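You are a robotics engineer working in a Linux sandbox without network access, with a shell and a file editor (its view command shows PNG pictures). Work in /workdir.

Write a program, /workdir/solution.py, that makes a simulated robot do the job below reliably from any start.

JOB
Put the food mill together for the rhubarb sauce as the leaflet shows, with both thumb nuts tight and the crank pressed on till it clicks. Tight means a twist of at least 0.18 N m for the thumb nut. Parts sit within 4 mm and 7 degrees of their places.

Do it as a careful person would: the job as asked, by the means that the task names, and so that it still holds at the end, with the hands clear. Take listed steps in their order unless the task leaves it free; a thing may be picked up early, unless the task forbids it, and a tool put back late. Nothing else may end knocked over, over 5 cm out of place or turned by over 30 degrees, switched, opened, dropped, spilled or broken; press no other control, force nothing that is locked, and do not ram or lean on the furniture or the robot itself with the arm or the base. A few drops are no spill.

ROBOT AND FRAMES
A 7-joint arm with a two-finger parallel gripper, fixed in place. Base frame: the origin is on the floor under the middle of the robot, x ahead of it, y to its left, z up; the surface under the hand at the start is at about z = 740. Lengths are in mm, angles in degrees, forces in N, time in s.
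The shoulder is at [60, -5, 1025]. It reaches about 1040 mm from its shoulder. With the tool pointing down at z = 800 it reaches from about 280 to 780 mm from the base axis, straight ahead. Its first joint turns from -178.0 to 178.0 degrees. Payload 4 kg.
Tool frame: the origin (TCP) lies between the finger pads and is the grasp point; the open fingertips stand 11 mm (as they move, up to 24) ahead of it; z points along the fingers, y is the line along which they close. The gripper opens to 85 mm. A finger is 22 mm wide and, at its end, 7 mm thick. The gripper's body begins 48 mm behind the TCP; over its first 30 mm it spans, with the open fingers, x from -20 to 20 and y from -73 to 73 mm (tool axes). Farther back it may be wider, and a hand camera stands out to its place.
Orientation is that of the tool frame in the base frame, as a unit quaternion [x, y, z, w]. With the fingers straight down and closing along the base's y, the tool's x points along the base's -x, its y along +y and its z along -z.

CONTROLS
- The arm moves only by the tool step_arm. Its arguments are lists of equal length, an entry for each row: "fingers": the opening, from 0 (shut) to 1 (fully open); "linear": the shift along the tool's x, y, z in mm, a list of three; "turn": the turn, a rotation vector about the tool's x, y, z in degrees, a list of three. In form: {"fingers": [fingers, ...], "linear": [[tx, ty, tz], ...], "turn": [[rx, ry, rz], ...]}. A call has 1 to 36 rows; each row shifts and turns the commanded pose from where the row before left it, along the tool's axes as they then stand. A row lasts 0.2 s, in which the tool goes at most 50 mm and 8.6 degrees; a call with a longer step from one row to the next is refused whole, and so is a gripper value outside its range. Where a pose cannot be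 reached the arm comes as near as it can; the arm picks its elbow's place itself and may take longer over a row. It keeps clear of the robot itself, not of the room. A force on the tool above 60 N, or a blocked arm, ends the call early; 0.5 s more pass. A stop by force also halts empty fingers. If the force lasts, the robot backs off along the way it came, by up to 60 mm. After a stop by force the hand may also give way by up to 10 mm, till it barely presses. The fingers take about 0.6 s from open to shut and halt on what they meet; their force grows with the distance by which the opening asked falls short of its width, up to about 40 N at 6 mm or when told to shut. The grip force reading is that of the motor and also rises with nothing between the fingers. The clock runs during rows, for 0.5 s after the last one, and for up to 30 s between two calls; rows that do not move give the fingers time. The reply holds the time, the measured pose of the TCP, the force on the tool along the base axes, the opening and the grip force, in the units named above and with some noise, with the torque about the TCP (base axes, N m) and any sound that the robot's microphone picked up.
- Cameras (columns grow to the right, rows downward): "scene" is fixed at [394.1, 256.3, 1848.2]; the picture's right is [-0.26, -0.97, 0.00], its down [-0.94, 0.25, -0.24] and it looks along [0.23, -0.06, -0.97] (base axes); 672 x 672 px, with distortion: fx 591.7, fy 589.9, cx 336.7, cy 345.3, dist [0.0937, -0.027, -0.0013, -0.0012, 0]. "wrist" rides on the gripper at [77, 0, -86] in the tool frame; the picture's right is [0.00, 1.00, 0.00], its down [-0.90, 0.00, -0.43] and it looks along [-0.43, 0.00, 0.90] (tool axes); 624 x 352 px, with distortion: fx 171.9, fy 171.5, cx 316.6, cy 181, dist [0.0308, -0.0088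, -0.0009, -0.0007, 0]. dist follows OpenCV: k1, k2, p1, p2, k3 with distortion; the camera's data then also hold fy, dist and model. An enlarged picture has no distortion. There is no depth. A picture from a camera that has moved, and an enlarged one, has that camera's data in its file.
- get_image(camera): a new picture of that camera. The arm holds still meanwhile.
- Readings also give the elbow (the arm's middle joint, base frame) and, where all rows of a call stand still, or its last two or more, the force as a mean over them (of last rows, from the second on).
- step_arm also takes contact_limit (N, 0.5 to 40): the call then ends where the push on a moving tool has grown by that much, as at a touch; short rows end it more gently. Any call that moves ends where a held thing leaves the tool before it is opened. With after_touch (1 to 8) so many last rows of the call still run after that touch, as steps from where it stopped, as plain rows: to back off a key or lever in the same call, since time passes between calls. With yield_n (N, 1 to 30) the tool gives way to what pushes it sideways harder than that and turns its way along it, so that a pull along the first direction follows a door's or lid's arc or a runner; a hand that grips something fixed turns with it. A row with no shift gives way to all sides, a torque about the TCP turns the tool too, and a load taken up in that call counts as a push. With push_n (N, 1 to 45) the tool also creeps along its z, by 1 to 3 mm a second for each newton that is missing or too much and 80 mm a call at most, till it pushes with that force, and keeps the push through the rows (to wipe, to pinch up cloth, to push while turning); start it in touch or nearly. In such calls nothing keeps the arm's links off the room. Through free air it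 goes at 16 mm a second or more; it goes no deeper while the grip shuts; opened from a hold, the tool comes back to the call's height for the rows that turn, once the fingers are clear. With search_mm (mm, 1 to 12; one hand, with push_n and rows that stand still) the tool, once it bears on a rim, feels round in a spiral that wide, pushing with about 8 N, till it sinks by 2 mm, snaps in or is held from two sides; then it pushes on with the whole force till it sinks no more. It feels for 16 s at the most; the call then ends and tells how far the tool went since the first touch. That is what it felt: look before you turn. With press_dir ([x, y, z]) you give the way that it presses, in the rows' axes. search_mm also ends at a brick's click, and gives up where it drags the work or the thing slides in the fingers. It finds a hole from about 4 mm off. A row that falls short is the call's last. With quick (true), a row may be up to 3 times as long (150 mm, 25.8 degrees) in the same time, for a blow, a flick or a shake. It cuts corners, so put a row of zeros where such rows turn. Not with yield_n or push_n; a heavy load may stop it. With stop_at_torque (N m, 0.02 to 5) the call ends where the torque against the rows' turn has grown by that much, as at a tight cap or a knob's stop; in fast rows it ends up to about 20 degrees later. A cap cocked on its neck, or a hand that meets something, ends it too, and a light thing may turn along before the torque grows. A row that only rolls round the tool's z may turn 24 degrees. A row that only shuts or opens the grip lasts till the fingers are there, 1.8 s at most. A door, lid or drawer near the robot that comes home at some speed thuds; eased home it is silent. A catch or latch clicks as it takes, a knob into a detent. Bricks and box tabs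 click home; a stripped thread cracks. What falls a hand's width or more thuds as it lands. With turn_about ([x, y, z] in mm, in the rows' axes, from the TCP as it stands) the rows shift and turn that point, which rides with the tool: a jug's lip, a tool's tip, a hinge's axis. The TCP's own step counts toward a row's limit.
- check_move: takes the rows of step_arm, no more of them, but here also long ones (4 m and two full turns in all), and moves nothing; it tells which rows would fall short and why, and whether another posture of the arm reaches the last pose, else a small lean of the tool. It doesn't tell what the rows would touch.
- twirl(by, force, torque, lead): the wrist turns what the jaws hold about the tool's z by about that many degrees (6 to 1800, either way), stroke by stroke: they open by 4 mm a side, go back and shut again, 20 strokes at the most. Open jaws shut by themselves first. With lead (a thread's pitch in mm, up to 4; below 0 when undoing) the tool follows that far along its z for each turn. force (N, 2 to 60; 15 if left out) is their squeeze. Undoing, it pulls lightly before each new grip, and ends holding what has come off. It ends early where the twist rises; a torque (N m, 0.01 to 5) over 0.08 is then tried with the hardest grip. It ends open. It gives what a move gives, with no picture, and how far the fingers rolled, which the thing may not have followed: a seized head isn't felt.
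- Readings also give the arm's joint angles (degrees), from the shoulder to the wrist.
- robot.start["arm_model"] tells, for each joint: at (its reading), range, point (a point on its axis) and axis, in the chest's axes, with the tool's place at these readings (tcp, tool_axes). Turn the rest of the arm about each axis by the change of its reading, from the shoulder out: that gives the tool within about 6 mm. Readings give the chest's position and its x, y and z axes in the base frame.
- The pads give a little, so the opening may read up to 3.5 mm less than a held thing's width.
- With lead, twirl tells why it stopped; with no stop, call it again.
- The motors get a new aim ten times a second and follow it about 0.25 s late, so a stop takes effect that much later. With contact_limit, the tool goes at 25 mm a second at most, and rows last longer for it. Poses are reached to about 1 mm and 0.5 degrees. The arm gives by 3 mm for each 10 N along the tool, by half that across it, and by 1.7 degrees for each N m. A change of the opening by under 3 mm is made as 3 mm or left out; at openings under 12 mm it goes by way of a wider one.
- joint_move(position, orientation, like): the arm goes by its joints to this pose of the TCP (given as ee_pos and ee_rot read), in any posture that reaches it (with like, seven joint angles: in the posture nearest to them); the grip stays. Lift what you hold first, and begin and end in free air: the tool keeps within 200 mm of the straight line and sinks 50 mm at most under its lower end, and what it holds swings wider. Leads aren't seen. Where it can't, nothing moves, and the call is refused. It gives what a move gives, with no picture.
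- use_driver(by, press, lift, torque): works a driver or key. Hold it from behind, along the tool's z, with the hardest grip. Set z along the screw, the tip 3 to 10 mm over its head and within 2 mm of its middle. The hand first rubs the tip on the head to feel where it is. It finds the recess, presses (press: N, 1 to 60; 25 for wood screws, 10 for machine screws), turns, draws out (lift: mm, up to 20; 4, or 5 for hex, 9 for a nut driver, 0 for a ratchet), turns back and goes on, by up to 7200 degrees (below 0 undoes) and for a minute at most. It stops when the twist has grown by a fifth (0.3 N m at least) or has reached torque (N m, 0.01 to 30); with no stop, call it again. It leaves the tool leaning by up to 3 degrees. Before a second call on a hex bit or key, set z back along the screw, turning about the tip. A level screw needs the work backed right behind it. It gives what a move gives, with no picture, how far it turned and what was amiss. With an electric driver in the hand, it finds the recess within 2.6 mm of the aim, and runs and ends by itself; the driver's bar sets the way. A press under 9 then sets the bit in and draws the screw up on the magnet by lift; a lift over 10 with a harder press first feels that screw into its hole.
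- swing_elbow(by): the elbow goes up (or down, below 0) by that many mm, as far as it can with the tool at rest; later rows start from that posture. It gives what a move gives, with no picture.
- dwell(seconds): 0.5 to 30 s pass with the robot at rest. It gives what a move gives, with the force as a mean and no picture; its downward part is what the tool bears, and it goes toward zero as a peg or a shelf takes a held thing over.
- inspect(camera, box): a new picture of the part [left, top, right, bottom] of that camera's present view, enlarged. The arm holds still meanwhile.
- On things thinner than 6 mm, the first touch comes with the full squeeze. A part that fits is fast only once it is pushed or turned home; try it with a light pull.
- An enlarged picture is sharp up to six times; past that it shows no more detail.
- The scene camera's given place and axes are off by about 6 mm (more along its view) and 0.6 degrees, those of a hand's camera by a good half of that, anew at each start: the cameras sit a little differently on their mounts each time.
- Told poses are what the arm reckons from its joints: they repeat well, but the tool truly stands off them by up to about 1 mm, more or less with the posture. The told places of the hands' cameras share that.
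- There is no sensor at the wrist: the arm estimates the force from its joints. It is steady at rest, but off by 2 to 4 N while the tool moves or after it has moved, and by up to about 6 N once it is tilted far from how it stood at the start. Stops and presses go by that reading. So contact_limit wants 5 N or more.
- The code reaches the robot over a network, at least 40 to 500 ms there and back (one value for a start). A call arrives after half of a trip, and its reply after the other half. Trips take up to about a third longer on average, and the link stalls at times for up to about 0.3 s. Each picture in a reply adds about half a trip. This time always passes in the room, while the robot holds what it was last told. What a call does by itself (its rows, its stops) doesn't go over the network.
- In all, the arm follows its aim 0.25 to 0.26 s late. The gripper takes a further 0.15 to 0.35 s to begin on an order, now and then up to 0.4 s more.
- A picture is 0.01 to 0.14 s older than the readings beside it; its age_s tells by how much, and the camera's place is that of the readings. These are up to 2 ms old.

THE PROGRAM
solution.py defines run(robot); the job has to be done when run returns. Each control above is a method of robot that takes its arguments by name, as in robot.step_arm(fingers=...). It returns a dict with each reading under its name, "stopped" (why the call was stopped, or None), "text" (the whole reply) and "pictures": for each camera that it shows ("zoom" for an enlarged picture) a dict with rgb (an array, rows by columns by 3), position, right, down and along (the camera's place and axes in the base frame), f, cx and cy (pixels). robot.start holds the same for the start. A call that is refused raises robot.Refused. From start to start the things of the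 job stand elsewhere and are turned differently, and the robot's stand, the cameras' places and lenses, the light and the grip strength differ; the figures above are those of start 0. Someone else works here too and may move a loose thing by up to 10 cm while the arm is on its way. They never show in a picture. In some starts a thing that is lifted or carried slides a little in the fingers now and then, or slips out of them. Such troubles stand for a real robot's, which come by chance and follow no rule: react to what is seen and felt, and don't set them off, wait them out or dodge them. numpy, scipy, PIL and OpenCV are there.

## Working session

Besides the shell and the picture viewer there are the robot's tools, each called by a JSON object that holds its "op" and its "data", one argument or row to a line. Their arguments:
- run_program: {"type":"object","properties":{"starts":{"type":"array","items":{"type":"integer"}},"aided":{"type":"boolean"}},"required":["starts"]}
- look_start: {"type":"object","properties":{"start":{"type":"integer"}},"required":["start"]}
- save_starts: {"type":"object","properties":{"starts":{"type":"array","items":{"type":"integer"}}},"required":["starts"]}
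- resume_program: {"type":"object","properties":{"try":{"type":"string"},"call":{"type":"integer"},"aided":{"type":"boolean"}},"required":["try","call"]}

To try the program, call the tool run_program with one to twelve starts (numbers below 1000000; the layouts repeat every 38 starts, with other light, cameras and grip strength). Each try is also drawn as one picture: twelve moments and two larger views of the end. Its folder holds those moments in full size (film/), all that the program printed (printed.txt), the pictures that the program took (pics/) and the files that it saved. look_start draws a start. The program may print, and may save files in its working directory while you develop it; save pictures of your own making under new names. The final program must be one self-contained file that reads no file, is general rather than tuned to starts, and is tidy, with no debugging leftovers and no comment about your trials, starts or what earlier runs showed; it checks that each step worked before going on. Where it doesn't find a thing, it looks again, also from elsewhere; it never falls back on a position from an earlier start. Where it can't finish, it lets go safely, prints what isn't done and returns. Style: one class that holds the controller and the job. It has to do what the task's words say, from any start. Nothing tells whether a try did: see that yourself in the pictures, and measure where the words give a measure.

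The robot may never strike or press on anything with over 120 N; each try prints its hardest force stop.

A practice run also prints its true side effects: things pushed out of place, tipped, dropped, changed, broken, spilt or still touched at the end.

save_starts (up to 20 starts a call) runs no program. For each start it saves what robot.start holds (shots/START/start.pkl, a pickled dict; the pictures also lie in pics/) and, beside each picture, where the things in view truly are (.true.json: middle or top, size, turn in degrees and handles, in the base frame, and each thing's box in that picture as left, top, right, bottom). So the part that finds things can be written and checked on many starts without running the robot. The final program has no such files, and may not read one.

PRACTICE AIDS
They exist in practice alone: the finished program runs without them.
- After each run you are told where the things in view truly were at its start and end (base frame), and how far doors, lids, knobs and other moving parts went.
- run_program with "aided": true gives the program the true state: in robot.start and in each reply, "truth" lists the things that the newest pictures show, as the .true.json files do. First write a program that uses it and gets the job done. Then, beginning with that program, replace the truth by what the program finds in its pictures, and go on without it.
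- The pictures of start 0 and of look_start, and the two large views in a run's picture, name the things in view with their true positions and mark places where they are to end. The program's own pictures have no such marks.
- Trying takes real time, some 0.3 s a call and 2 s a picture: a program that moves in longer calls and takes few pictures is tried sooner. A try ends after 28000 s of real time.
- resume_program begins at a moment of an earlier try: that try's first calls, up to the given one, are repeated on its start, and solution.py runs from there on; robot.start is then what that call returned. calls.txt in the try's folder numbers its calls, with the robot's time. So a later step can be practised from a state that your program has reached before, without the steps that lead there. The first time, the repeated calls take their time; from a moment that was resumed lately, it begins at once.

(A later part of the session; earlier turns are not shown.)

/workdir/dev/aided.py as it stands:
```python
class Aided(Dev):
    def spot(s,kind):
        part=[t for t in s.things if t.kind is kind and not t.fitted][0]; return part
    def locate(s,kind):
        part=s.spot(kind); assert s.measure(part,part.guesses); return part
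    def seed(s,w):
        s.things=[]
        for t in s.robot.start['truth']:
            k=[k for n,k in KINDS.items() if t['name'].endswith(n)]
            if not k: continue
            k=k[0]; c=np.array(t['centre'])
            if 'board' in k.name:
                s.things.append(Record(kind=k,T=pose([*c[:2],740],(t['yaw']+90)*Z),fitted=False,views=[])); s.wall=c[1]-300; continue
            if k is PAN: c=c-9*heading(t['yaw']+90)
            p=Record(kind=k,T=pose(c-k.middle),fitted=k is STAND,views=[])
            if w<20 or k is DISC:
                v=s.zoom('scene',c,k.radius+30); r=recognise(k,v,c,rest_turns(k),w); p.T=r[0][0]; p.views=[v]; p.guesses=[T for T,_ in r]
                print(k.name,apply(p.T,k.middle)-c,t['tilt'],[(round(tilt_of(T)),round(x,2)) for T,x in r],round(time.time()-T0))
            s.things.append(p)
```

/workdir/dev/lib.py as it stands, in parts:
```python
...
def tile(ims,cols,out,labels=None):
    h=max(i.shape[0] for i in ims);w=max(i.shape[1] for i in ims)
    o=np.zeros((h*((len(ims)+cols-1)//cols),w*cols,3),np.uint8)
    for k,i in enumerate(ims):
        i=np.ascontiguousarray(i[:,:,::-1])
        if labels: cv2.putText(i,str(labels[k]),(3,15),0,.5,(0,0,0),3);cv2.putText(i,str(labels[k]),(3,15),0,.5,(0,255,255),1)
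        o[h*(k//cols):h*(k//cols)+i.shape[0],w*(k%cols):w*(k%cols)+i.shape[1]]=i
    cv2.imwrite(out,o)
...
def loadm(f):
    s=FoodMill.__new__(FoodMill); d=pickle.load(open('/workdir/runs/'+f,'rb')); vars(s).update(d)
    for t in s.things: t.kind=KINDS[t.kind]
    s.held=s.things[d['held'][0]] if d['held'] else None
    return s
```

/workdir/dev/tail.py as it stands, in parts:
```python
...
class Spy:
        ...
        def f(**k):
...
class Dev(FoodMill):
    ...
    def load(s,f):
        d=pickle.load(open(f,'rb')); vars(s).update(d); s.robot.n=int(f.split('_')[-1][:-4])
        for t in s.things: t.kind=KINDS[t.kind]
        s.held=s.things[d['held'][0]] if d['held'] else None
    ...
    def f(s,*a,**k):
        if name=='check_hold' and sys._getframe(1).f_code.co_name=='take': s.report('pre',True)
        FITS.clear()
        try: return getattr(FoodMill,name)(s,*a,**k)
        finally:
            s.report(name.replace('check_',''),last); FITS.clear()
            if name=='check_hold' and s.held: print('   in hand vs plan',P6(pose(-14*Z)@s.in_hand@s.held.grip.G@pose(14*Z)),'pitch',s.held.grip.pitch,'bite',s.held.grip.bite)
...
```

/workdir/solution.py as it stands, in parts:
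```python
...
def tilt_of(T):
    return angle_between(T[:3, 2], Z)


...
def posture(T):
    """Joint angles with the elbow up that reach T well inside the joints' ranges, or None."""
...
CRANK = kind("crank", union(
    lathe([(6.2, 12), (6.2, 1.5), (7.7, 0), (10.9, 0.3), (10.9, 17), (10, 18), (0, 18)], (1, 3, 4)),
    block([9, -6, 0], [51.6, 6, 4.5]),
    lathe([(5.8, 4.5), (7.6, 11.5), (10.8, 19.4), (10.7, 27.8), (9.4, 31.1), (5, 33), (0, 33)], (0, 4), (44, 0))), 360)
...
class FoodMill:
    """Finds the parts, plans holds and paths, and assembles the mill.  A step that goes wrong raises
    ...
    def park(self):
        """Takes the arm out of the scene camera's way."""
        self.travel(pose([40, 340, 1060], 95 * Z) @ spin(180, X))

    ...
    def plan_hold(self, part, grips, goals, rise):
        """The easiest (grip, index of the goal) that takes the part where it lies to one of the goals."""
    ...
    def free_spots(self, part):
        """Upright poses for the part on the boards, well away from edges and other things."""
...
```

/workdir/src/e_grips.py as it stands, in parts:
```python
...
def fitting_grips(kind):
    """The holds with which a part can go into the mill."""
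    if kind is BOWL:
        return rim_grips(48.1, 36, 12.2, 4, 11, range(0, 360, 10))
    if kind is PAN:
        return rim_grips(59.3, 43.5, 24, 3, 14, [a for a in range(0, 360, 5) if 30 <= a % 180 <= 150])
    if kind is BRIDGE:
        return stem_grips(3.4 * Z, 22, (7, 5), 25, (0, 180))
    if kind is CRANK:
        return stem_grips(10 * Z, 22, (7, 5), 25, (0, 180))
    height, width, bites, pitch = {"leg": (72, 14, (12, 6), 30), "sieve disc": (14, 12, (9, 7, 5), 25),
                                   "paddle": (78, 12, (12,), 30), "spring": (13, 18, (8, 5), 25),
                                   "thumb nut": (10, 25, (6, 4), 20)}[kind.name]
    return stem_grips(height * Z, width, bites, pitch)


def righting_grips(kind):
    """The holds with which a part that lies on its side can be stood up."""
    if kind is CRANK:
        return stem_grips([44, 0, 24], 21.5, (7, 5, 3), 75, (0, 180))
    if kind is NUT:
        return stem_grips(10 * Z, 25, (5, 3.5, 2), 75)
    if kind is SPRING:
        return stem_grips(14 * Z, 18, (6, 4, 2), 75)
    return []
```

```bash
cd /workdir && sed -i 's/return stem_grips(\[44, 0, 24\], 21.5, (7, 5, 3), 75, (0, 180))/return stem_grips([44, 0, 24], 21.5, (7, 5, 3), 75, [a + b for a in (90, 270) for b in range(-40, 41, 10)])/; s/return stem_grips(10 \* Z, 22, (7, 5), 25, (0, 180))/return stem_grips(10 * Z, 22, (7, 4), 25, [a + b for a in (0, 180) for b in (0, -20, 20, -40, 40)])/' src/e_grips.py && python - <<'E'
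exec(open('dev/lib.py').read())
m=loadm('006_start18/state_346.pkl')
part=[t for t in m.things if t.kind is CRANK][0]
part.T=pickle.load(open('runs/011_start18/v/0396_measure.pkl','rb'))[2]
spots=m.free_spots(part)
t=time.time(); g=m.plan_hold(part,righting_grips(CRANK),spots,40); print(g,time.time()-t, 180-tilt_of(part.T@g.G), posture(spots[g.goal]@g.G),spots[g.goal]@g.G)
E
cat src/*.py dev/tail.py dev/aided.py dev/exp2.py > solution.py
```

```text
namespace(G=array([[-0.  , -1.  , -0.  , 44.  ],
       [-0.71,  0.  , -0.71, 14.85],
       [ 0.71,  0.  , -0.71, 38.85],
       [ 0.  ,  0.  ,  0.  ,  1.  ]]), width=21.5, pitch=45, bite=3, cost=34.5, goal=17) 2.708301067352295 35.23459568875188 [   0.22   56.6     0.     86.37   46.9    65.34 -141.54] [[  -0.24   -0.94   -0.24  525.8 ]
 [  -0.66    0.34   -0.66 -203.59]
 [   0.71    0.     -0.71  786.85]
 [   0.      0.      0.      1.  ]]
```

{"op": "resume_program", "data": {
  "try": "009_start18",
  "call": 388,
  "aided": true
}}

```text
start 18: the program ran to its end; ended at 1130 s after 66 calls; force stops 0; side effects: none; picture: runs/012_start18/film.png
truly, at the start (base frame, mm): mill stand middle [512.0, 110.0, 755.0], turned -88.0 degrees; mill leg middle [400.0, 259.0, 790.0], turned 90.0 degrees; mill leg middle [450.0, 259.0, 790.0], turned 90.0 degrees; mill leg middle [500.0, 259.0, 790.0], turned 90.0 degrees; sauce bowl middle [368.0, 380.0, 771.0], turned -107.0 degrees; mill pan middle [578.0, 431.0, 784.0], turned -176.0 degrees; sieve disc middle [538.0, -58.0, 759.0], turned 5.0 degrees; mill paddle middle [370.0, -42.0, 793.0], turned -100.0 degrees; mill spring middle [428.0, -196.0, 759.0], turned -80.0 degrees; mill bridge middle [620.0, -170.0, 759.0], turned -90.0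 degrees; thumb nut middle [359.0, -188.0, 756.0], turned -49.0 degrees; thumb nut middle [475.0, -320.0, 748.0], turned 76.0 degrees; mill crank middle [488.0, -262.0, 760.0], turned -137.0 degrees; mill parts board middle [500.0, -170.0, 750.0], turned -90.0 degrees
truly, at the end (base frame, mm): mill stand middle [512.0, 110.0, 755.0], turned -88.0 degrees; mill leg middle [474.0, 168.0, 794.0], turned -148.0 degrees; mill leg middle [479.0, 47.0, 794.0], turned -11.0 degrees; sauce bowl middle [513.0, 109.0, 775.0], turned 57.0 degrees; mill pan middle [508.0, 117.0, 861.0], turned 32.0 degrees; sieve disc middle [513.0, 110.0, 840.0], turned 129.0 degrees; mill paddle middle [514.0, 110.0, 877.0], turned -144.0 degrees; mill bridge middle [513.0, 110.0, 886.0], turned -147.0 degrees; thumb nut middle [575.0, 149.0, 897.0], turned -102.0 degrees; thumb nut middle [475.0, -320.0, 748.0], turned 76.0 degrees; mill crank middle [531.0, 124.0, 928.0], turned 39.0 degrees; mill pan board middle [510.0, 359.0, 751.0], turned -90.0 degrees; food mill leaflet middle [826.0, 181.0, 873.0], turned -80.0 degrees; mill parts board middle [500.0, -170.0, 750.0], turned -90.0 degrees
 1.19 -1.57 -5.37 -2.26] pitch 0 bite 7
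== over call 436 rt 83
[('mill paddle', [513.0, 110.0, 878.0], -148.0, 0, [832.0, 923.0]), ('mill crank', [531.0, 121.0, 957.0], 36.0, 5, [937.0, 976.0])]
  #438 run t1105 p[512.2, 106.9, 954.2] F[1.4, 0.9, -0.7] M[-0.26, 0.31, 0.09] w22.1 g35.9 {'contact_limit': 8} 
[('mill paddle', [513.0, 110.0, 878.0], -148.0, 0, [832.0, 923.0]), ('mill crank', [531.0, 121.0, 944.0], 35.0, 2, [926.0, 961.0])]
  #440 run t1109 p[513.0, 107.0, 939.8] F[0.1, 0.2, 4.2] M[-0.29, 0.22, 0.06] w22.1 g35.9 {'contact_limit': 8} 
[('mill paddle', [513.0, 110.0, 878.0], -148.0, 1, [831.0, 924.0]), ('mill crank', [532.0, 122.0, 929.0], 35.0, 1, [912.0, 946.0])]
  #442 run t1113 p[514.1, 108.0, 939.7] F[-0.3, -0.2, 9.6] M[-0.28, 0.22, 0.02] w22.1 g36.1 {'push_n': 10} ['mean force: [-0.38, -0.1, 9.11]']
[('mill paddle', [514.0, 110.0, 877.0], -148.0, 1, [831.0, 924.0]), ('mill crank', [533.0, 122.0, 929.0], 35.0, 1, [912.0, 945.0])]
  #444 run t1116 p[515.6, 108.6, 938.0] F[-2.1, 0.0, 19.3] M[-0.33, 0.19, 0.08] w22.1 g35.7 {'push_n': 20} ['mean force: [-1.76, -0.12, 17.73]', 'heard: snap']
[('mill paddle', [516.0, 111.0, 878.0], -147.0, 1, [831.0, 924.0]), ('mill crank', [535.0, 123.0, 928.0], 35.0, 1, [911.0, 944.0])]
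  #446 run t1119 p[516.8, 110.1, 915.2] F[0.0, 0.5, 18.5] M[-0.47, 0.25, 0.1] w21.1 g35.6 {'push_n': 30} ['mean force: [-0.37, 0.29, 18.76]']
[('mill paddle', [515.0, 110.0, 877.0], -145.0, 1, [831.0, 924.0]), ('mill crank', [533.0, 124.0, 927.0], 38.0, 1, [911.0, 944.0])]
  #448 run t1123 p[519.8, 111.6, 912.8] F[-4.4, -1.5, 39.6] M[-0.36, 0.43, 0.15] w22.1 g35.9 {'push_n': 40} ['mean force: [-4.36, -1.27, 35.49]']
[('mill paddle', [519.0, 112.0, 878.0], -145.0, 0, [832.0, 923.0]), ('mill crank', [536.0, 125.0, 928.0], 38.0, 0, [911.0, 944.0])]
['stopped', 'text', 'clock', 'ee_pos', 'ee_rot', 'contact_force', 'mean force', 'ft_torque', 'width', 'gripper_force', 'joint angles', 'elbow', "joints allow a turn about the tool's z of", 'chest position', 'chest axes', 'truth', 'pictures']
  #450 set_fingers t1126 p[520.1, 111.4, 913.1] F[1.8, 0.5, 0.7] M[-0.11, 0.08, -0.1] w33.7 g0.1  ['mean force: [1.54, 0.57, 0.77]']
  #451 let_go t1128 p[516.2, 110.6, 920.1] F[0.0, 0.6, 1.1] M[-0.22, 0.17, -0.06] w33.7 g0.1  
  #452 let_go t1129 p[514.0, 108.3, 959.7] F[0.4, 1.2, 1.5] M[-0.37, 0.18, -0.04] w33.7 g0.1  
[('mill paddle', [514.0, 110.0, 877.0], -144.0, 0, [832.0, 923.0]), ('mill crank', [531.0, 124.0, 928.0], 39.0, 0, [911.0, 944.0])]
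```

```bash
cd /workdir && cat > show.py <<'E'
exec(open('/workdir/dev/lib.py').read())
sc=float(sys.argv[1]); fs=sys.argv[2:]
tile([cv2.resize(cv2.imread(f)[:,:,::-1],None,fx=sc,fy=sc,interpolation=cv2.INTER_AREA) for f in fs],min(len(fs),int(1400/624/sc)),'/workdir/t.png',[f.split('/')[-1] for f in fs])
E
grep -v " travel " runs/012_start18/printed.txt | head -26 | cut -c1-200; python show.py .55 runs/012_start18/v/*.jpg runs/012_start18/z_*.png
```

```text
  #390 run t992 p[572.6, 147.6, 980.2] F[2.2, 0.7, 1.0] M[-0.14, 0.36, -0.09] w36.0 g0.1  
@396 measure crank share 0.86 at [ 487.32 -262.46  759.67] tilt 79.9 yaw -137.9 moved [0.33 1.39] rt 8
  #397 set_fingers t1007 p[406.6, -215.1, 856.8] F[0.3, 0.4, 3.1] M[0.05, 0.26, -0.01] w36.0 g0.0  ['mean force: [0.32, 0.42, 3.08]']
  #401 take t1020 p[457.3, -263.3, 777.1] F[0.2, 0.3, 2.4] M[-0.01, 0.35, 0.0] w36.0 g0.0 {'contact_limit': 10} 
  #402 set_fingers t1022 p[457.1, -263.4, 777.2] F[-0.7, 1.0, 2.0] M[-0.03, 0.16, -0.05] w21.1 g35.7  ['mean force: [-0.46, 0.81, 2.33]']
  #403 take t1024 p[457.5, -263.8, 794.9] F[1.6, 0.5, 1.9] M[-0.03, 0.44, -0.29] w21.1 g35.7  
  #404 take t1025 p[457.0, -263.5, 819.8] F[0.5, 0.5, 2.8] M[-0.07, 0.41, -0.32] w21.1 g35.9  
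@404 pre crank share 0.83 at [ 487.29 -262.29  759.76] tilt 79.6 yaw -138.0 moved [0.19 0.43] rt 25
@405 hold crank share 0.78 at [ 488.03 -263.02  801.61] tilt 81.4 yaw -138.1 moved [1.53 1.96] rt 26
   in hand vs plan [ 0.59 -0.51  1.32 -0.56 -1.35  0.46] pitch 45 bite 3
  #REFUSED joint_move it found no way there; nothing moved
@408 hold crank share 0.81 at [ 500.07 -209.72  798.82] tilt 0.5 yaw -20.6 moved [0.36 0.79] rt 34
   in hand vs plan [ 0.14 -0.44  1.44 -0.99 -0.69  0.51] pitch 45 bite 3
  #409 stand_up t1037 p[525.7, -202.1, 792.1] F[2.4, -0.1, 3.1] M[0.21, 0.29, 0.02] w21.1 g35.8 {'contact_limit': 8} 
  #410 stand_up t1039 p[526.2, -201.9, 788.1] F[0.0, 1.3, 4.9] M[-0.17, 0.12, 0.22] w21.1 g35.9 {'contact_limit': 6} 
  #411 set_fingers t1041 p[525.7, -202.1, 786.9] F[0.2, 1.9, 2.1] M[-0.16, 0.13, 0.11] w34.0 g0.1  ['mean force: [0.26, 1.58, 2.85]']
  #412 let_go t1042 p[525.4, -202.2, 817.1] F[1.7, 0.6, 1.8] M[0.04, 0.22, -0.39] w34.0 g0.1  
  #413 let_go t1044 p[534.9, -175.2, 845.3] F[1.1, -0.3, 2.1] M[0.17, 0.15, -0.23] w34.0 g0.1  
== stood call 413 rt 41
@421 measure crank share 0.75 at [ 500.25 -209.78  765.17] tilt 0.4 yaw -19.2 moved [0.43 0.97] rt 59
True
  #422 set_fingers t1079 p[439.3, -232.8, 882.6] F[0.6, 2.1, 1.0] M[-0.48, 0.47, -0.08] w34.0 g0.1  ['mean force: [0.62, 2.13, 1.0]']
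  #426 take t1086 p[478.8, -202.7, 775.1] F[2.0, 0.8, 1.0] M[-0.22, 0.35, 0.19] w34.0 g0.1 {'contact_limit': 10} 
  #427 set_fingers t1087 p[479.5, -203.2, 775.7] F[1.8, 0.6, 0.8] M[-0.29, 0.44, 0.03] w22.1 g35.8  ['mean force: [1.77, 0.7, 0.8]']
  #428 take t1089 p[479.0, -202.8, 794.0] F[-0.3, 0.8, 1.3] M[-0.27, 0.19, -0.24] w22.1 g35.8  
  #429 take t1090 p[479.9, -202.3, 818.9] F[0.1, 1.8, -0.5] M[-0.49, 0.13, -0.09] w22.1 g35.7  
```

View /workdir/t.png

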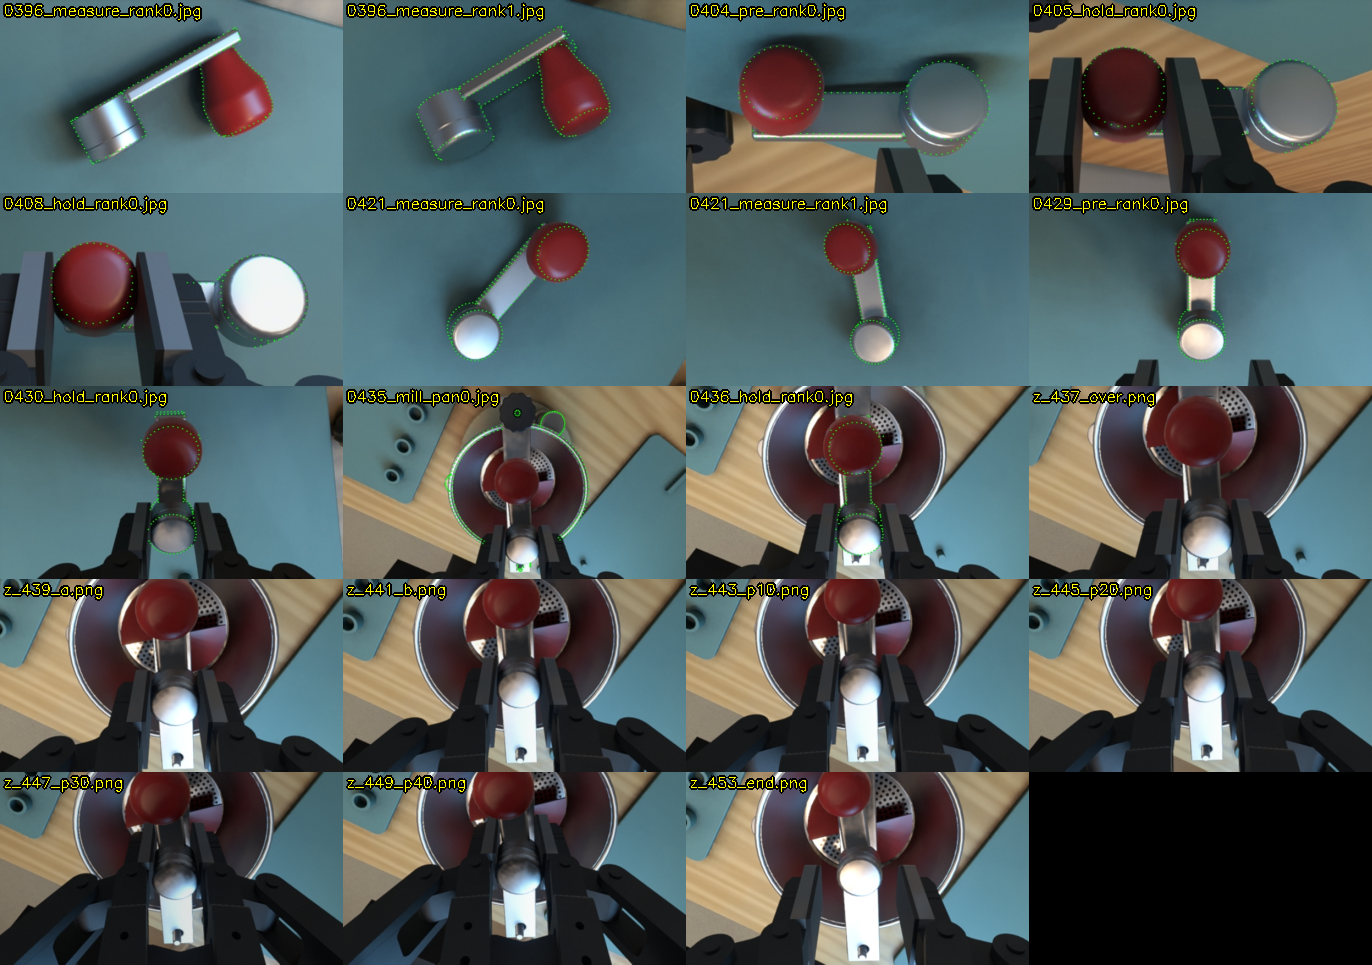

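```bash
cd /workdir && cat > dev/exp3.py <<'E'
import pickle
def run(robot):
    m=FoodMill(robot); m.park(); out=[]
    for c,r in itertools.product(range(4),repeat=2):
        box=[c*167,r*167,c*167+171,r*167+171]
        o=robot.inspect(camera='scene',box=box); p=dict(o['pictures']['zoom']); p['rgb']=cv2.imencode('.png',p['rgb'])[1]; out.append(p)
    o=robot.get_image(camera='scene')
    pickle.dump(dict(tiles=out,truth=o['truth'],start=robot.start,full=o['pictures']['scene']),open('survey.pkl','wb'))
E
cat src/*.py dev/exp3.py > solution.py
```

```text
(no output)
```

{"op": "run_program", "data": {
  "starts": [38,39,40,41,42,43,44,45,46,47,48,49],
  "aided": true
}}

```text
start 38: the program ran to its end; ended at 17 s after 19 calls; force stops 0; side effects: none; picture: runs/013_start38/film.png
truly, at the start (base frame, mm): mill stand middle [734.0, 162.0, 755.0], turned -92.0 degrees; mill leg middle [526.0, 347.0, 790.0], turned 84.0 degrees; mill leg middle [576.0, 342.0, 790.0], turned 84.0 degrees; mill leg middle [626.0, 337.0, 790.0], turned 84.0 degrees; sauce bowl middle [517.0, 523.0, 771.0], turned 29.0 degrees; mill pan middle [759.0, 547.0, 784.0], turned 53.0 degrees; sieve disc middle [690.0, -50.0, 759.0], turned 91.0 degrees; mill paddle middle [554.0, -12.0, 793.0], turned 118.0 degrees; mill spring middle [608.0, -191.0, 759.0], turned 10.0 degrees; mill bridge middle [780.0, -118.0, 759.0], turned -89.0 degrees; thumb nut middle [604.0, -243.0, 756.0], turned -78.0 degrees; thumb nut middle [744.0, -269.0, 752.0], turned 175.0 degrees; mill crank middle [532.0, -276.0, 757.0], turned -179.0 degrees; mill parts board middle [660.0, -120.0, 750.0], turned -89.0 degrees
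truly, at the end (base frame, mm): mill stand middle [734.0, 162.0, 755.0], turned -92.0 degrees; mill leg middle [526.0, 347.0, 790.0], turned 84.0 degrees; mill leg middle [576.0, 342.0, 790.0], turned 84.0 degrees; mill leg middle [626.0, 337.0, 790.0], turned 84.0 degrees; sauce bowl middle [517.0, 523.0, 771.0], turned 29.0 degrees; mill pan middle [759.0, 547.0, 784.0], turned 53.0 degrees; sieve disc middle [690.0, -50.0, 759.0], turned 91.0 degrees; mill paddle middle [554.0, -12.0, 793.0], turned 118.0 degrees; mill spring middle [608.0, -191.0, 759.0], turned 10.0 degrees; mill bridge middle [780.0, -118.0, 759.0], turned -89.0 degrees; thumb nut middle [604.0, -243.0, 756.0], turned -78.0 degrees; thumb nut middle [744.0, -269.0, 752.0], turned 175.0 degrees; mill crank middle [532.0, -276.0, 757.0], turned -179.0 degrees

start 39: the program ran to its end; ended at 11 s after 19 calls; force stops 0; side effects: none; picture: runs/013_start39/film.png
truly, at the start (base frame, mm): mill stand middle [624.0, 215.0, 755.0], turned 95.0 degrees; mill leg middle [544.0, 389.0, 790.0], turned 95.0 degrees; mill leg middle [594.0, 393.0, 790.0], turned 95.0 degrees; mill leg middle [644.0, 398.0, 790.0], turned 95.0 degrees; sauce bowl middle [524.0, 546.0, 771.0], turned 170.0 degrees; mill pan middle [713.0, 589.0, 784.0], turned 11.0 degrees; sieve disc middle [681.0, -218.0, 758.0], turned -178.0 degrees; mill paddle middle [515.0, 61.0, 793.0], turned 0.0 degrees; mill spring middle [569.0, -201.0, 759.0], turned -95.0 degrees; mill bridge middle [770.0, -70.0, 759.0], turned -90.0 degrees; thumb nut middle [610.0, -193.0, 756.0], turned -108.0 degrees; thumb nut middle [585.0, -141.0, 756.0], turned -119.0 degrees; mill crank middle [484.0, -101.0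, 756.0], turned 89.0 degrees
truly, at the end (base frame, mm): mill stand middle [624.0, 215.0, 755.0], turned 95.0 degrees; mill leg middle [544.0, 389.0, 790.0], turned 95.0 degrees; mill leg middle [594.0, 393.0, 790.0], turned 95.0 degrees; mill leg middle [644.0, 398.0, 790.0], turned 95.0 degrees; sauce bowl middle [524.0, 546.0, 771.0], turned 170.0 degrees; mill pan middle [713.0, 589.0, 784.0], turned 11.0 degrees; sieve disc middle [681.0, -218.0, 758.0], turned -178.0 degrees; mill paddle middle [515.0, 61.0, 793.0], turned 0.0 degrees; mill spring middle [569.0, -201.0, 759.0], turned -95.0 degrees; mill bridge middle [770.0, -70.0, 759.0], turned -90.0 degrees; thumb nut middle [610.0, -193.0, 756.0], turned -108.0 degrees; thumb nut middle [585.0, -141.0, 756.0], turned -119.0 degrees; mill crank middle [484.0, -101.0, 756.0], turned 89.0 degrees

start 40: the program ran to its end; ended at 10 s after 19 calls; force stops 0; side effects: none; picture: runs/013_start40/film.png
truly, at the start (base frame, mm): mill stand middle [692.0, 153.0, 755.0], turned -166.0 degrees; mill leg middle [543.0, 373.0, 790.0], turned 86.0 degrees; mill leg middle [592.0, 370.0, 790.0], turned 86.0 degrees; mill leg middle [642.0, 367.0, 790.0], turned 86.0 degrees; sauce bowl middle [531.0, 518.0, 771.0], turned -89.0 degrees; mill pan middle [709.0, 544.0, 784.0], turned -157.0 degrees; sieve disc middle [680.0, -50.0, 759.0], turned 90.0 degrees; mill paddle middle [531.0, -23.0, 793.0], turned -13.0 degrees; mill spring middle [467.0, -125.0, 749.0], turned -99.0 degrees; mill bridge middle [770.0, -120.0, 759.0], turned -90.0 degrees; thumb nut middle [538.0, -268.0, 748.0], turned 121.0 degrees; thumb nut middle [562.0, -189.0, 756.0], turned -13.0 degrees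; mill crank middle [672.0, -231.0, 760.0], turned -107.0 degrees
truly, at the end (base frame, mm): mill stand middle [692.0, 153.0, 755.0], turned -166.0 degrees; mill leg middle [543.0, 373.0, 790.0], turned 86.0 degrees; mill leg middle [592.0, 370.0, 790.0], turned 86.0 degrees; mill leg middle [642.0, 367.0, 790.0], turned 86.0 degrees; sauce bowl middle [531.0, 518.0, 771.0], turned -89.0 degrees; mill pan middle [709.0, 544.0, 784.0], turned -157.0 degrees; sieve disc middle [680.0, -50.0, 759.0], turned 90.0 degrees; mill paddle middle [531.0, -23.0, 793.0], turned -13.0 degrees; mill spring middle [467.0, -125.0, 749.0], turned -99.0 degrees; mill bridge middle [770.0, -120.0, 759.0], turned -90.0 degrees; thumb nut middle [538.0, -268.0, 748.0], turned 121.0 degrees; thumb nut middle [562.0, -189.0, 756.0], turned -13.0 degrees; mill crank middle [672.0, -231.0, 760.0], turned -107.0 degrees

start 41: the program ran to its end; ended at 17 s after 19 calls; force stops 0; side effects: none; picture: runs/013_start41/film.png
truly, at the start (base frame, mm): mill stand middle [630.0, 151.0, 755.0], turned 3.0 degrees; mill leg middle [454.0, 320.0, 790.0], turned 87.0 degrees; mill leg middle [504.0, 317.0, 790.0], turned 87.0 degrees; mill leg middle [554.0, 314.0, 790.0], turned 87.0 degrees; sauce bowl middle [464.0, 485.0, 771.0], turned -16.0 degrees; mill pan middle [666.0, 495.0, 784.0], turned 133.0 degrees; sieve disc middle [580.0, -50.0, 759.0], turned 90.0 degrees; mill paddle middle [415.0, -33.0, 793.0], turned -7.0 degrees; mill spring middle [635.0, -241.0, 759.0], turned -173.0 degrees; mill bridge middle [670.0, -120.0, 759.0], turned -90.0 degrees; thumb nut middle [620.0, -150.0, 756.0], turned 131.0 degrees; thumb nut middle [386.0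, -112.0, 749.0], turned 176.0 degrees; mill crank middle [501.0, -145.0, 760.0], turned -51.0 degrees; mill parts board middle [550.0, -120.0, 750.0], turned -90.0 degrees
truly, at the end (base frame, mm): mill stand middle [630.0, 151.0, 755.0], turned 3.0 degrees; mill leg middle [454.0, 320.0, 790.0], turned 87.0 degrees; mill leg middle [504.0, 317.0, 790.0], turned 87.0 degrees; mill leg middle [554.0, 314.0, 790.0], turned 87.0 degrees; sauce bowl middle [464.0, 485.0, 771.0], turned -16.0 degrees; mill pan middle [666.0, 495.0, 784.0], turned 133.0 degrees; sieve disc middle [580.0, -50.0, 759.0], turned 90.0 degrees; mill paddle middle [415.0, -33.0, 793.0], turned -7.0 degrees; mill spring middle [635.0, -241.0, 759.0], turned -173.0 degrees; mill bridge middle [670.0, -120.0, 759.0], turned -90.0 degrees; thumb nut middle [620.0, -150.0, 756.0], turned 131.0 degrees; thumb nut middle [386.0, -112.0, 749.0], turned 176.0 degrees; mill crank middle [501.0, -145.0, 760.0], turned -51.0 degrees

start 42: the program ran to its end; ended at 19 s after 19 calls; force stops 0; side effects: none; picture: runs/013_start42/film.png
truly, at the start (base frame, mm): mill stand middle [443.0, 270.0, 755.0], turned -2.0 degrees; mill leg middle [392.0, 428.0, 790.0], turned 89.0 degrees; mill leg middle [442.0, 427.0, 790.0], turned 89.0 degrees; mill leg middle [492.0, 425.0, 790.0], turned 89.0 degrees; sauce bowl middle [413.0, 601.0, 771.0], turned 83.0 degrees; mill pan middle [617.0, 620.0, 784.0], turned -144.0 degrees; sieve disc middle [513.0, 96.0, 759.0], turned 129.0 degrees; mill paddle middle [373.0, 78.0, 793.0], turned 125.0 degrees; mill spring middle [629.0, 114.0, 759.0], turned -115.0 degrees; mill bridge middle [622.0, -18.0, 759.0], turned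 -88.0 degrees; thumb nut middle [509.0, -150.0, 756.0], turned 54.0 degrees; thumb nut middle [490.0, -52.0, 756.0], turned 59.0 degrees; mill crank middle [339.0, -56.0, 756.0], turned 62.0 degrees; mill pan board middle [504.0, 525.0, 751.0], turned -91.0 degrees; mill parts board middle [502.0, -22.0, 750.0], turned -88.0 degrees; food mill leaflet middle [821.0, 186.0, 873.0], turned -95.0 degrees
truly, at the end (base frame, mm): mill stand middle [443.0, 270.0, 755.0], turned -2.0 degrees; mill leg middle [392.0, 428.0, 790.0], turned 89.0 degrees; mill leg middle [442.0, 427.0, 790.0], turned 89.0 degrees; mill leg middle [492.0, 425.0, 790.0], turned 89.0 degrees; sauce bowl middle [413.0, 601.0, 771.0], turned 83.0 degrees; mill pan middle [617.0, 620.0, 784.0], turned -144.0 degrees; sieve disc middle [513.0, 96.0, 759.0], turned 129.0 degrees; mill paddle middle [373.0, 78.0, 793.0], turned 125.0 degrees; mill spring middle [629.0, 114.0, 759.0], turned -115.0 degrees; mill bridge middle [622.0, -18.0, 759.0], turned -88.0 degrees; thumb nut middle [509.0, -150.0, 756.0], turned 54.0 degrees; thumb nut middle [490.0, -52.0, 756.0], turned 59.0 degrees; mill crank middle [339.0, -56.0, 756.0], turned 62.0 degrees

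start 43: the program ran to its end; ended at 14 s after 19 calls; force stops 0; side effects: none; picture: runs/013_start43/film.png
truly, at the start (base frame, mm): mill stand middle [546.0, 133.0, 755.0], turned -9.0 degrees; mill leg middle [458.0, 318.0, 790.0], turned 98.0 degrees; mill leg middle [508.0, 325.0, 790.0], turned 98.0 degrees; mill leg middle [557.0, 331.0, 790.0], turned 98.0 degrees; sauce bowl middle [427.0, 454.0, 771.0], turned 117.0 degrees; mill pan middle [660.0, 540.0, 784.0], turned -144.0 degrees; sieve disc middle [552.0, -35.0, 759.0], turned 168.0 degrees; mill paddle middle [385.0, -70.0, 788.0], turned 17.0 degrees; mill spring middle [413.0, -205.0, 759.0], turned -41.0 degrees; mill bridge middle [684.0, -121.0, 759.0], turned -89.0 degrees; thumb nut middle [534.0, -267.0, 751.0], turned -120.0 degrees; thumb nut middle [591.0, -113.0, 756.0], turned -68.0 degrees; mill crank middle [611.0, -275.0, 751.0], turned 17.0 degrees; mill parts board middle [564.0, -124.0, 750.0], turned -89.0 degrees
truly, at the end (base frame, mm): mill stand middle [546.0, 133.0, 755.0], turned -9.0 degrees; mill leg middle [458.0, 318.0, 790.0], turned 98.0 degrees; mill leg middle [508.0, 325.0, 790.0], turned 98.0 degrees; mill leg middle [557.0, 331.0, 790.0], turned 98.0 degrees; sauce bowl middle [427.0, 454.0, 771.0], turned 117.0 degrees; mill pan middle [660.0, 540.0, 784.0], turned -144.0 degrees; sieve disc middle [552.0, -35.0, 759.0], turned 168.0 degrees; mill paddle middle [385.0, -70.0, 788.0], turned 17.0 degrees; mill spring middle [413.0, -205.0, 759.0], turned -41.0 degrees; mill bridge middle [684.0, -121.0, 759.0], turned -89.0 degrees; thumb nut middle [534.0, -267.0, 751.0], turned -120.0 degrees; thumb nut middle [591.0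, -113.0, 756.0], turned -68.0 degrees; mill crank middle [611.0, -275.0, 751.0], turned 17.0 degrees

start 44: the program ran to its end; ended at 11 s after 19 calls; force stops 0; side effects: none; picture: runs/013_start44/film.png
truly, at the start (base frame, mm): mill stand middle [583.0, 104.0, 755.0], turned -97.0 degrees; mill leg middle [481.0, 275.0, 790.0], turned 94.0 degrees; mill leg middle [531.0, 279.0, 790.0], turned 94.0 degrees; mill leg middle [581.0, 283.0, 790.0], turned 94.0 degrees; sauce bowl middle [436.0, 408.0, 771.0], turned 41.0 degrees; mill pan middle [678.0, 378.0, 784.0], turned 100.0 degrees; sieve disc middle [594.0, -60.0, 759.0], turned 163.0 degrees; mill paddle middle [543.0, -268.0, 793.0], turned 95.0 degrees; mill spring middle [464.0, -109.0, 759.0], turned 62.0 degrees; mill bridge middle [720.0, -170.0, 759.0], turned -90.0 degrees; thumb nut middle [458.0, -292.0, 755.0], turned 66.0 degrees; thumb nut middle [620.0, -318.0, 748.0], turned -65.0 degrees; mill crank middle [604.0, -186.0, 760.0], turned -148.0 degrees; mill pan board middle [583.0, 383.0, 751.0], turned -86.0 degrees
truly, at the end (base frame, mm): mill stand middle [583.0, 104.0, 755.0], turned -97.0 degrees; mill leg middle [481.0, 275.0, 790.0], turned 94.0 degrees; mill leg middle [531.0, 279.0, 790.0], turned 94.0 degrees; mill leg middle [581.0, 283.0, 790.0], turned 94.0 degrees; sauce bowl middle [436.0, 408.0, 771.0], turned 41.0 degrees; mill pan middle [678.0, 378.0, 784.0], turned 100.0 degrees; sieve disc middle [594.0, -60.0, 759.0], turned 163.0 degrees; mill paddle middle [543.0, -268.0, 793.0], turned 95.0 degrees; mill spring middle [464.0, -109.0, 759.0], turned 62.0 degrees; mill bridge middle [720.0, -170.0, 759.0], turned -90.0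 degrees; thumb nut middle [458.0, -292.0, 755.0], turned 66.0 degrees; thumb nut middle [620.0, -318.0, 748.0], turned -65.0 degrees; mill crank middle [604.0, -186.0, 760.0], turned -148.0 degrees

start 45: the program ran to its end; ended at 11 s after 19 calls; force stops 0; side effects: none; picture: runs/013_start45/film.png
truly, at the start (base frame, mm): mill stand middle [526.0, 146.0, 755.0], turned 29.0 degrees; mill leg middle [489.0, 330.0, 790.0], turned 87.0 degrees; mill leg middle [539.0, 327.0, 790.0], turned 87.0 degrees; mill leg middle [589.0, 324.0, 790.0], turned 87.0 degrees; sauce bowl middle [505.0, 497.0, 771.0], turned -112.0 degrees; mill pan middle [695.0, 492.0, 784.0], turned 120.0 degrees; sieve disc middle [526.0, -245.0, 759.0], turned 32.0 degrees; mill paddle middle [483.0, -31.0, 794.0], turned -95.0 degrees; mill spring middle [551.0, -161.0, 759.0], turned 85.0 degrees; mill bridge middle [720.0, -120.0, 759.0], turned -90.0 degrees; thumb nut middle [448.0, -116.0, 755.0], turned -17.0 degrees; thumb nut middle [631.0, -164.0, 756.0], turned 87.0 degrees; mill crank middle [743.0, 18.0, 755.0], turned 136.0 degrees; mill parts board middle [600.0, -120.0, 750.0], turned -90.0 degrees
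truly, at the end (base frame, mm): mill stand middle [526.0, 146.0, 755.0], turned 29.0 degrees; mill leg middle [489.0, 330.0, 790.0], turned 87.0 degrees; mill leg middle [539.0, 327.0, 790.0], turned 87.0 degrees; mill leg middle [589.0, 324.0, 790.0], turned 87.0 degrees; sauce bowl middle [505.0, 497.0, 771.0], turned -112.0 degrees; mill pan middle [695.0, 492.0, 784.0], turned 120.0 degrees; sieve disc middle [526.0, -245.0, 759.0], turned 32.0 degrees; mill paddle middle [483.0, -31.0, 794.0], turned -95.0 degrees; mill spring middle [551.0, -161.0, 759.0], turned 85.0 degrees; mill bridge middle [720.0, -120.0, 759.0], turned -90.0 degrees; thumb nut middle [448.0, -116.0, 755.0], turned -17.0 degrees; thumb nut middle [631.0, -164.0, 756.0], turned 87.0 degrees; mill crank middle [743.0, 18.0, 755.0], turned 136.0 degrees

start 46: the program ran to its end; ended at 13 s after 19 calls; force stops 0; side effects: none; picture: runs/013_start46/film.png
truly, at the start (base frame, mm): mill stand middle [714.0, 97.0, 755.0], turned -163.0 degrees; mill leg middle [534.0, 273.0, 790.0], turned 89.0 degrees; mill leg middle [584.0, 273.0, 790.0], turned 89.0 degrees; mill leg middle [634.0, 272.0, 790.0], turned 89.0 degrees; sauce bowl middle [540.0, 362.0, 771.0], turned 67.0 degrees; mill pan middle [754.0, 448.0, 784.0], turned 155.0 degrees; sieve disc middle [680.0, -100.0, 759.0], turned 90.0 degrees; mill paddle middle [542.0, -81.0, 793.0], turned -171.0 degrees; mill spring middle [713.0, -183.0, 759.0], turned -80.0 degrees; mill bridge middle [770.0, -170.0, 759.0], turned -90.0 degrees; thumb nut middle [722.0, -301.0, 756.0], turned 88.0 degrees; thumb nut middle [650.0, -314.0, 749.0], turned 35.0 degrees; mill crank middle [631.0, -194.0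, 760.0], turned 38.0 degrees; mill parts board middle [650.0, -170.0, 750.0], turned -90.0 degrees
truly, at the end (base frame, mm): mill stand middle [714.0, 97.0, 755.0], turned -163.0 degrees; mill leg middle [534.0, 273.0, 790.0], turned 89.0 degrees; mill leg middle [584.0, 273.0, 790.0], turned 89.0 degrees; mill leg middle [634.0, 272.0, 790.0], turned 89.0 degrees; sauce bowl middle [540.0, 362.0, 771.0], turned 67.0 degrees; mill pan middle [754.0, 448.0, 784.0], turned 155.0 degrees; sieve disc middle [680.0, -100.0, 759.0], turned 90.0 degrees; mill paddle middle [542.0, -81.0, 793.0], turned -171.0 degrees; mill spring middle [713.0, -183.0, 759.0], turned -80.0 degrees; mill bridge middle [770.0, -170.0, 759.0], turned -90.0 degrees; thumb nut middle [722.0, -301.0, 756.0], turned 88.0 degrees; thumb nut middle [650.0, -314.0, 749.0], turned 35.0 degrees; mill crank middle [631.0, -194.0, 760.0], turned 38.0 degrees

start 47: the program ran to its end; ended at 17 s after 19 calls; force stops 0; side effects: none; picture: runs/013_start47/film.png
truly, at the start (base frame, mm): mill stand middle [516.0, 94.0, 755.0], turned 83.0 degrees; mill leg middle [408.0, 306.0, 790.0], turned 96.0 degrees; mill leg middle [458.0, 311.0, 790.0], turned 96.0 degrees; mill leg middle [508.0, 317.0, 790.0], turned 96.0 degrees; sauce bowl middle [377.0, 490.0, 771.0], turned 79.0 degrees; mill pan middle [597.0, 441.0, 784.0], turned -167.0 degrees; sieve disc middle [533.0, -195.0, 759.0], turned 104.0 degrees; mill paddle middle [363.0, -89.0, 793.0], turned 94.0 degrees; mill spring middle [340.0, -295.0, 749.0], turned -89.0 degrees; mill bridge middle [636.0, -189.0, 759.0], turned -89.0 degrees; thumb nut middle [354.0, -211.0, 751.0], turned -33.0 degrees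; thumb nut middle [419.0, -230.0, 756.0], turned 155.0 degrees; mill crank middle [568.0, -302.0, 759.0], turned 139.0 degrees; mill pan board middle [507.0, 417.0, 751.0], turned -84.0 degrees
truly, at the end (base frame, mm): mill stand middle [516.0, 94.0, 755.0], turned 83.0 degrees; mill leg middle [408.0, 306.0, 790.0], turned 96.0 degrees; mill leg middle [458.0, 311.0, 790.0], turned 96.0 degrees; mill leg middle [508.0, 317.0, 790.0], turned 96.0 degrees; sauce bowl middle [377.0, 490.0, 771.0], turned 79.0 degrees; mill pan middle [597.0, 441.0, 784.0], turned -167.0 degrees; sieve disc middle [533.0, -195.0, 759.0], turned 104.0 degrees; mill paddle middle [363.0, -89.0, 793.0], turned 94.0 degrees; mill spring middle [340.0, -295.0, 749.0], turned -89.0 degrees; mill bridge middle [636.0, -189.0, 759.0], turned -89.0 degrees; thumb nut middle [354.0, -211.0, 751.0], turned -33.0 degrees; thumb nut middle [419.0, -230.0, 756.0], turned 155.0 degrees; mill crank middle [568.0, -302.0, 759.0], turned 139.0 degrees

start 48: the program ran to its end; ended at 16 s after 19 calls; force stops 0; side effects: none; picture: runs/013_start48/film.png
truly, at the start (base frame, mm): mill stand middle [703.0, 201.0, 755.0], turned -75.0 degrees; mill leg middle [540.0, 406.0, 790.0], turned 89.0 degrees; mill leg middle [590.0, 405.0, 790.0], turned 89.0 degrees; mill leg middle [640.0, 404.0, 790.0], turned 89.0 degrees; sauce bowl middle [502.0, 553.0, 771.0], turned -60.0 degrees; mill pan middle [734.0, 525.0, 784.0], turned 78.0 degrees; sieve disc middle [640.0, -65.0, 759.0], turned 177.0 degrees; mill paddle middle [507.0, 4.0, 793.0], turned -156.0 degrees; mill spring middle [645.0, -187.0, 759.0], turned 94.0 degrees; mill bridge middle [775.0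, -68.0, 759.0], turned -89.0 degrees; thumb nut middle [669.0, 49.0, 755.0], turned -52.0 degrees; thumb nut middle [581.0, -200.0, 756.0], turned -133.0 degrees; mill crank middle [593.0, 23.0, 760.0], turned -93.0 degrees; mill parts board middle [655.0, -72.0, 750.0], turned -89.0 degrees
truly, at the end (base frame, mm): mill stand middle [703.0, 201.0, 755.0], turned -75.0 degrees; mill leg middle [540.0, 406.0, 790.0], turned 89.0 degrees; mill leg middle [590.0, 405.0, 790.0], turned 89.0 degrees; mill leg middle [640.0, 404.0, 790.0], turned 89.0 degrees; sauce bowl middle [502.0, 553.0, 771.0], turned -60.0 degrees; mill pan middle [734.0, 525.0, 784.0], turned 78.0 degrees; sieve disc middle [640.0, -65.0, 759.0], turned 177.0 degrees; mill paddle middle [507.0, 4.0, 793.0], turned -156.0 degrees; mill spring middle [645.0, -187.0, 759.0], turned 94.0 degrees; mill bridge middle [775.0, -68.0, 759.0], turned -89.0 degrees; thumb nut middle [669.0, 49.0, 755.0], turned -52.0 degrees; thumb nut middle [581.0, -200.0, 756.0], turned -133.0 degrees; mill crank middle [593.0, 23.0, 760.0], turned -93.0 degrees

start 49: the program ran to its end; ended at 11 s after 19 calls; force stops 0; side effects: none; picture: runs/013_start49/film.png
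truly, at the start (base frame, mm): mill stand middle [499.0, 194.0, 755.0], turned -89.0 degrees; mill leg middle [406.0, 407.0, 790.0], turned 96.0 degrees; mill leg middle [455.0, 412.0, 790.0], turned 96.0 degrees; mill leg middle [505.0, 417.0, 790.0], turned 96.0 degrees; sauce bowl middle [364.0, 571.0, 771.0], turned -169.0 degrees; mill pan middle [566.0, 545.0, 784.0], turned 4.0 degrees; sieve disc middle [537.0, -186.0, 759.0], turned 29.0 degrees; mill paddle middle [360.0, 0.0, 793.0], turned 18.0 degrees; mill spring middle [455.0, -201.0, 759.0], turned 127.0 degrees; mill bridge middle [620.0, -70.0, 759.0], turned -90.0 degrees; thumb nut middle [516.0, 75.0, 749.0], turned 169.0 degrees; thumb nut middle [481.0, 5.0, 756.0], turned -177.0 degrees; mill crank middle [346.0, -168.0, 755.0], turned -32.0 degrees; mill pan board middle [506.0, 518.0, 751.0], turned -84.0 degrees; food mill leaflet middle [817.0, 228.0, 873.0], turned -83.0 degrees
truly, at the end (base frame, mm): mill stand middle [499.0, 194.0, 755.0], turned -89.0 degrees; mill leg middle [406.0, 407.0, 790.0], turned 96.0 degrees; mill leg middle [455.0, 412.0, 790.0], turned 96.0 degrees; mill leg middle [505.0, 417.0, 790.0], turned 96.0 degrees; sauce bowl middle [364.0, 571.0, 771.0], turned -169.0 degrees; mill pan middle [566.0, 545.0, 784.0], turned 4.0 degrees; sieve disc middle [537.0, -186.0, 759.0], turned 29.0 degrees; mill paddle middle [360.0, 0.0, 793.0], turned 18.0 degrees; mill spring middle [455.0, -201.0, 759.0], turned 127.0 degrees; mill bridge middle [620.0, -70.0, 759.0], turned -90.0 degrees; thumb nut middle [516.0, 75.0, 749.0], turned 169.0 degrees; thumb nut middle [481.0, 5.0, 756.0], turned -177.0 degrees; mill crank middle [346.0, -168.0, 755.0], turned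 -32.0 degrees
```

```bash
cd /workdir; ls runs | tail -13; python - <<'E'
exec(open('dev/lib.py').read())
fs=sorted(glob.glob('runs/*/survey.pkl'))
tile([cv2.resize(pickle.load(open(f,'rb'))['full']['rgb'],(340,340),interpolation=cv2.INTER_AREA) for f in fs],4,'t.png',[f.split('/')[1] for f in fs])
E
```

```text
012_start18
013_start38
013_start39
013_start40
013_start41
013_start42
013_start43
013_start44
013_start45
013_start46
013_start47
013_start48
013_start49
```

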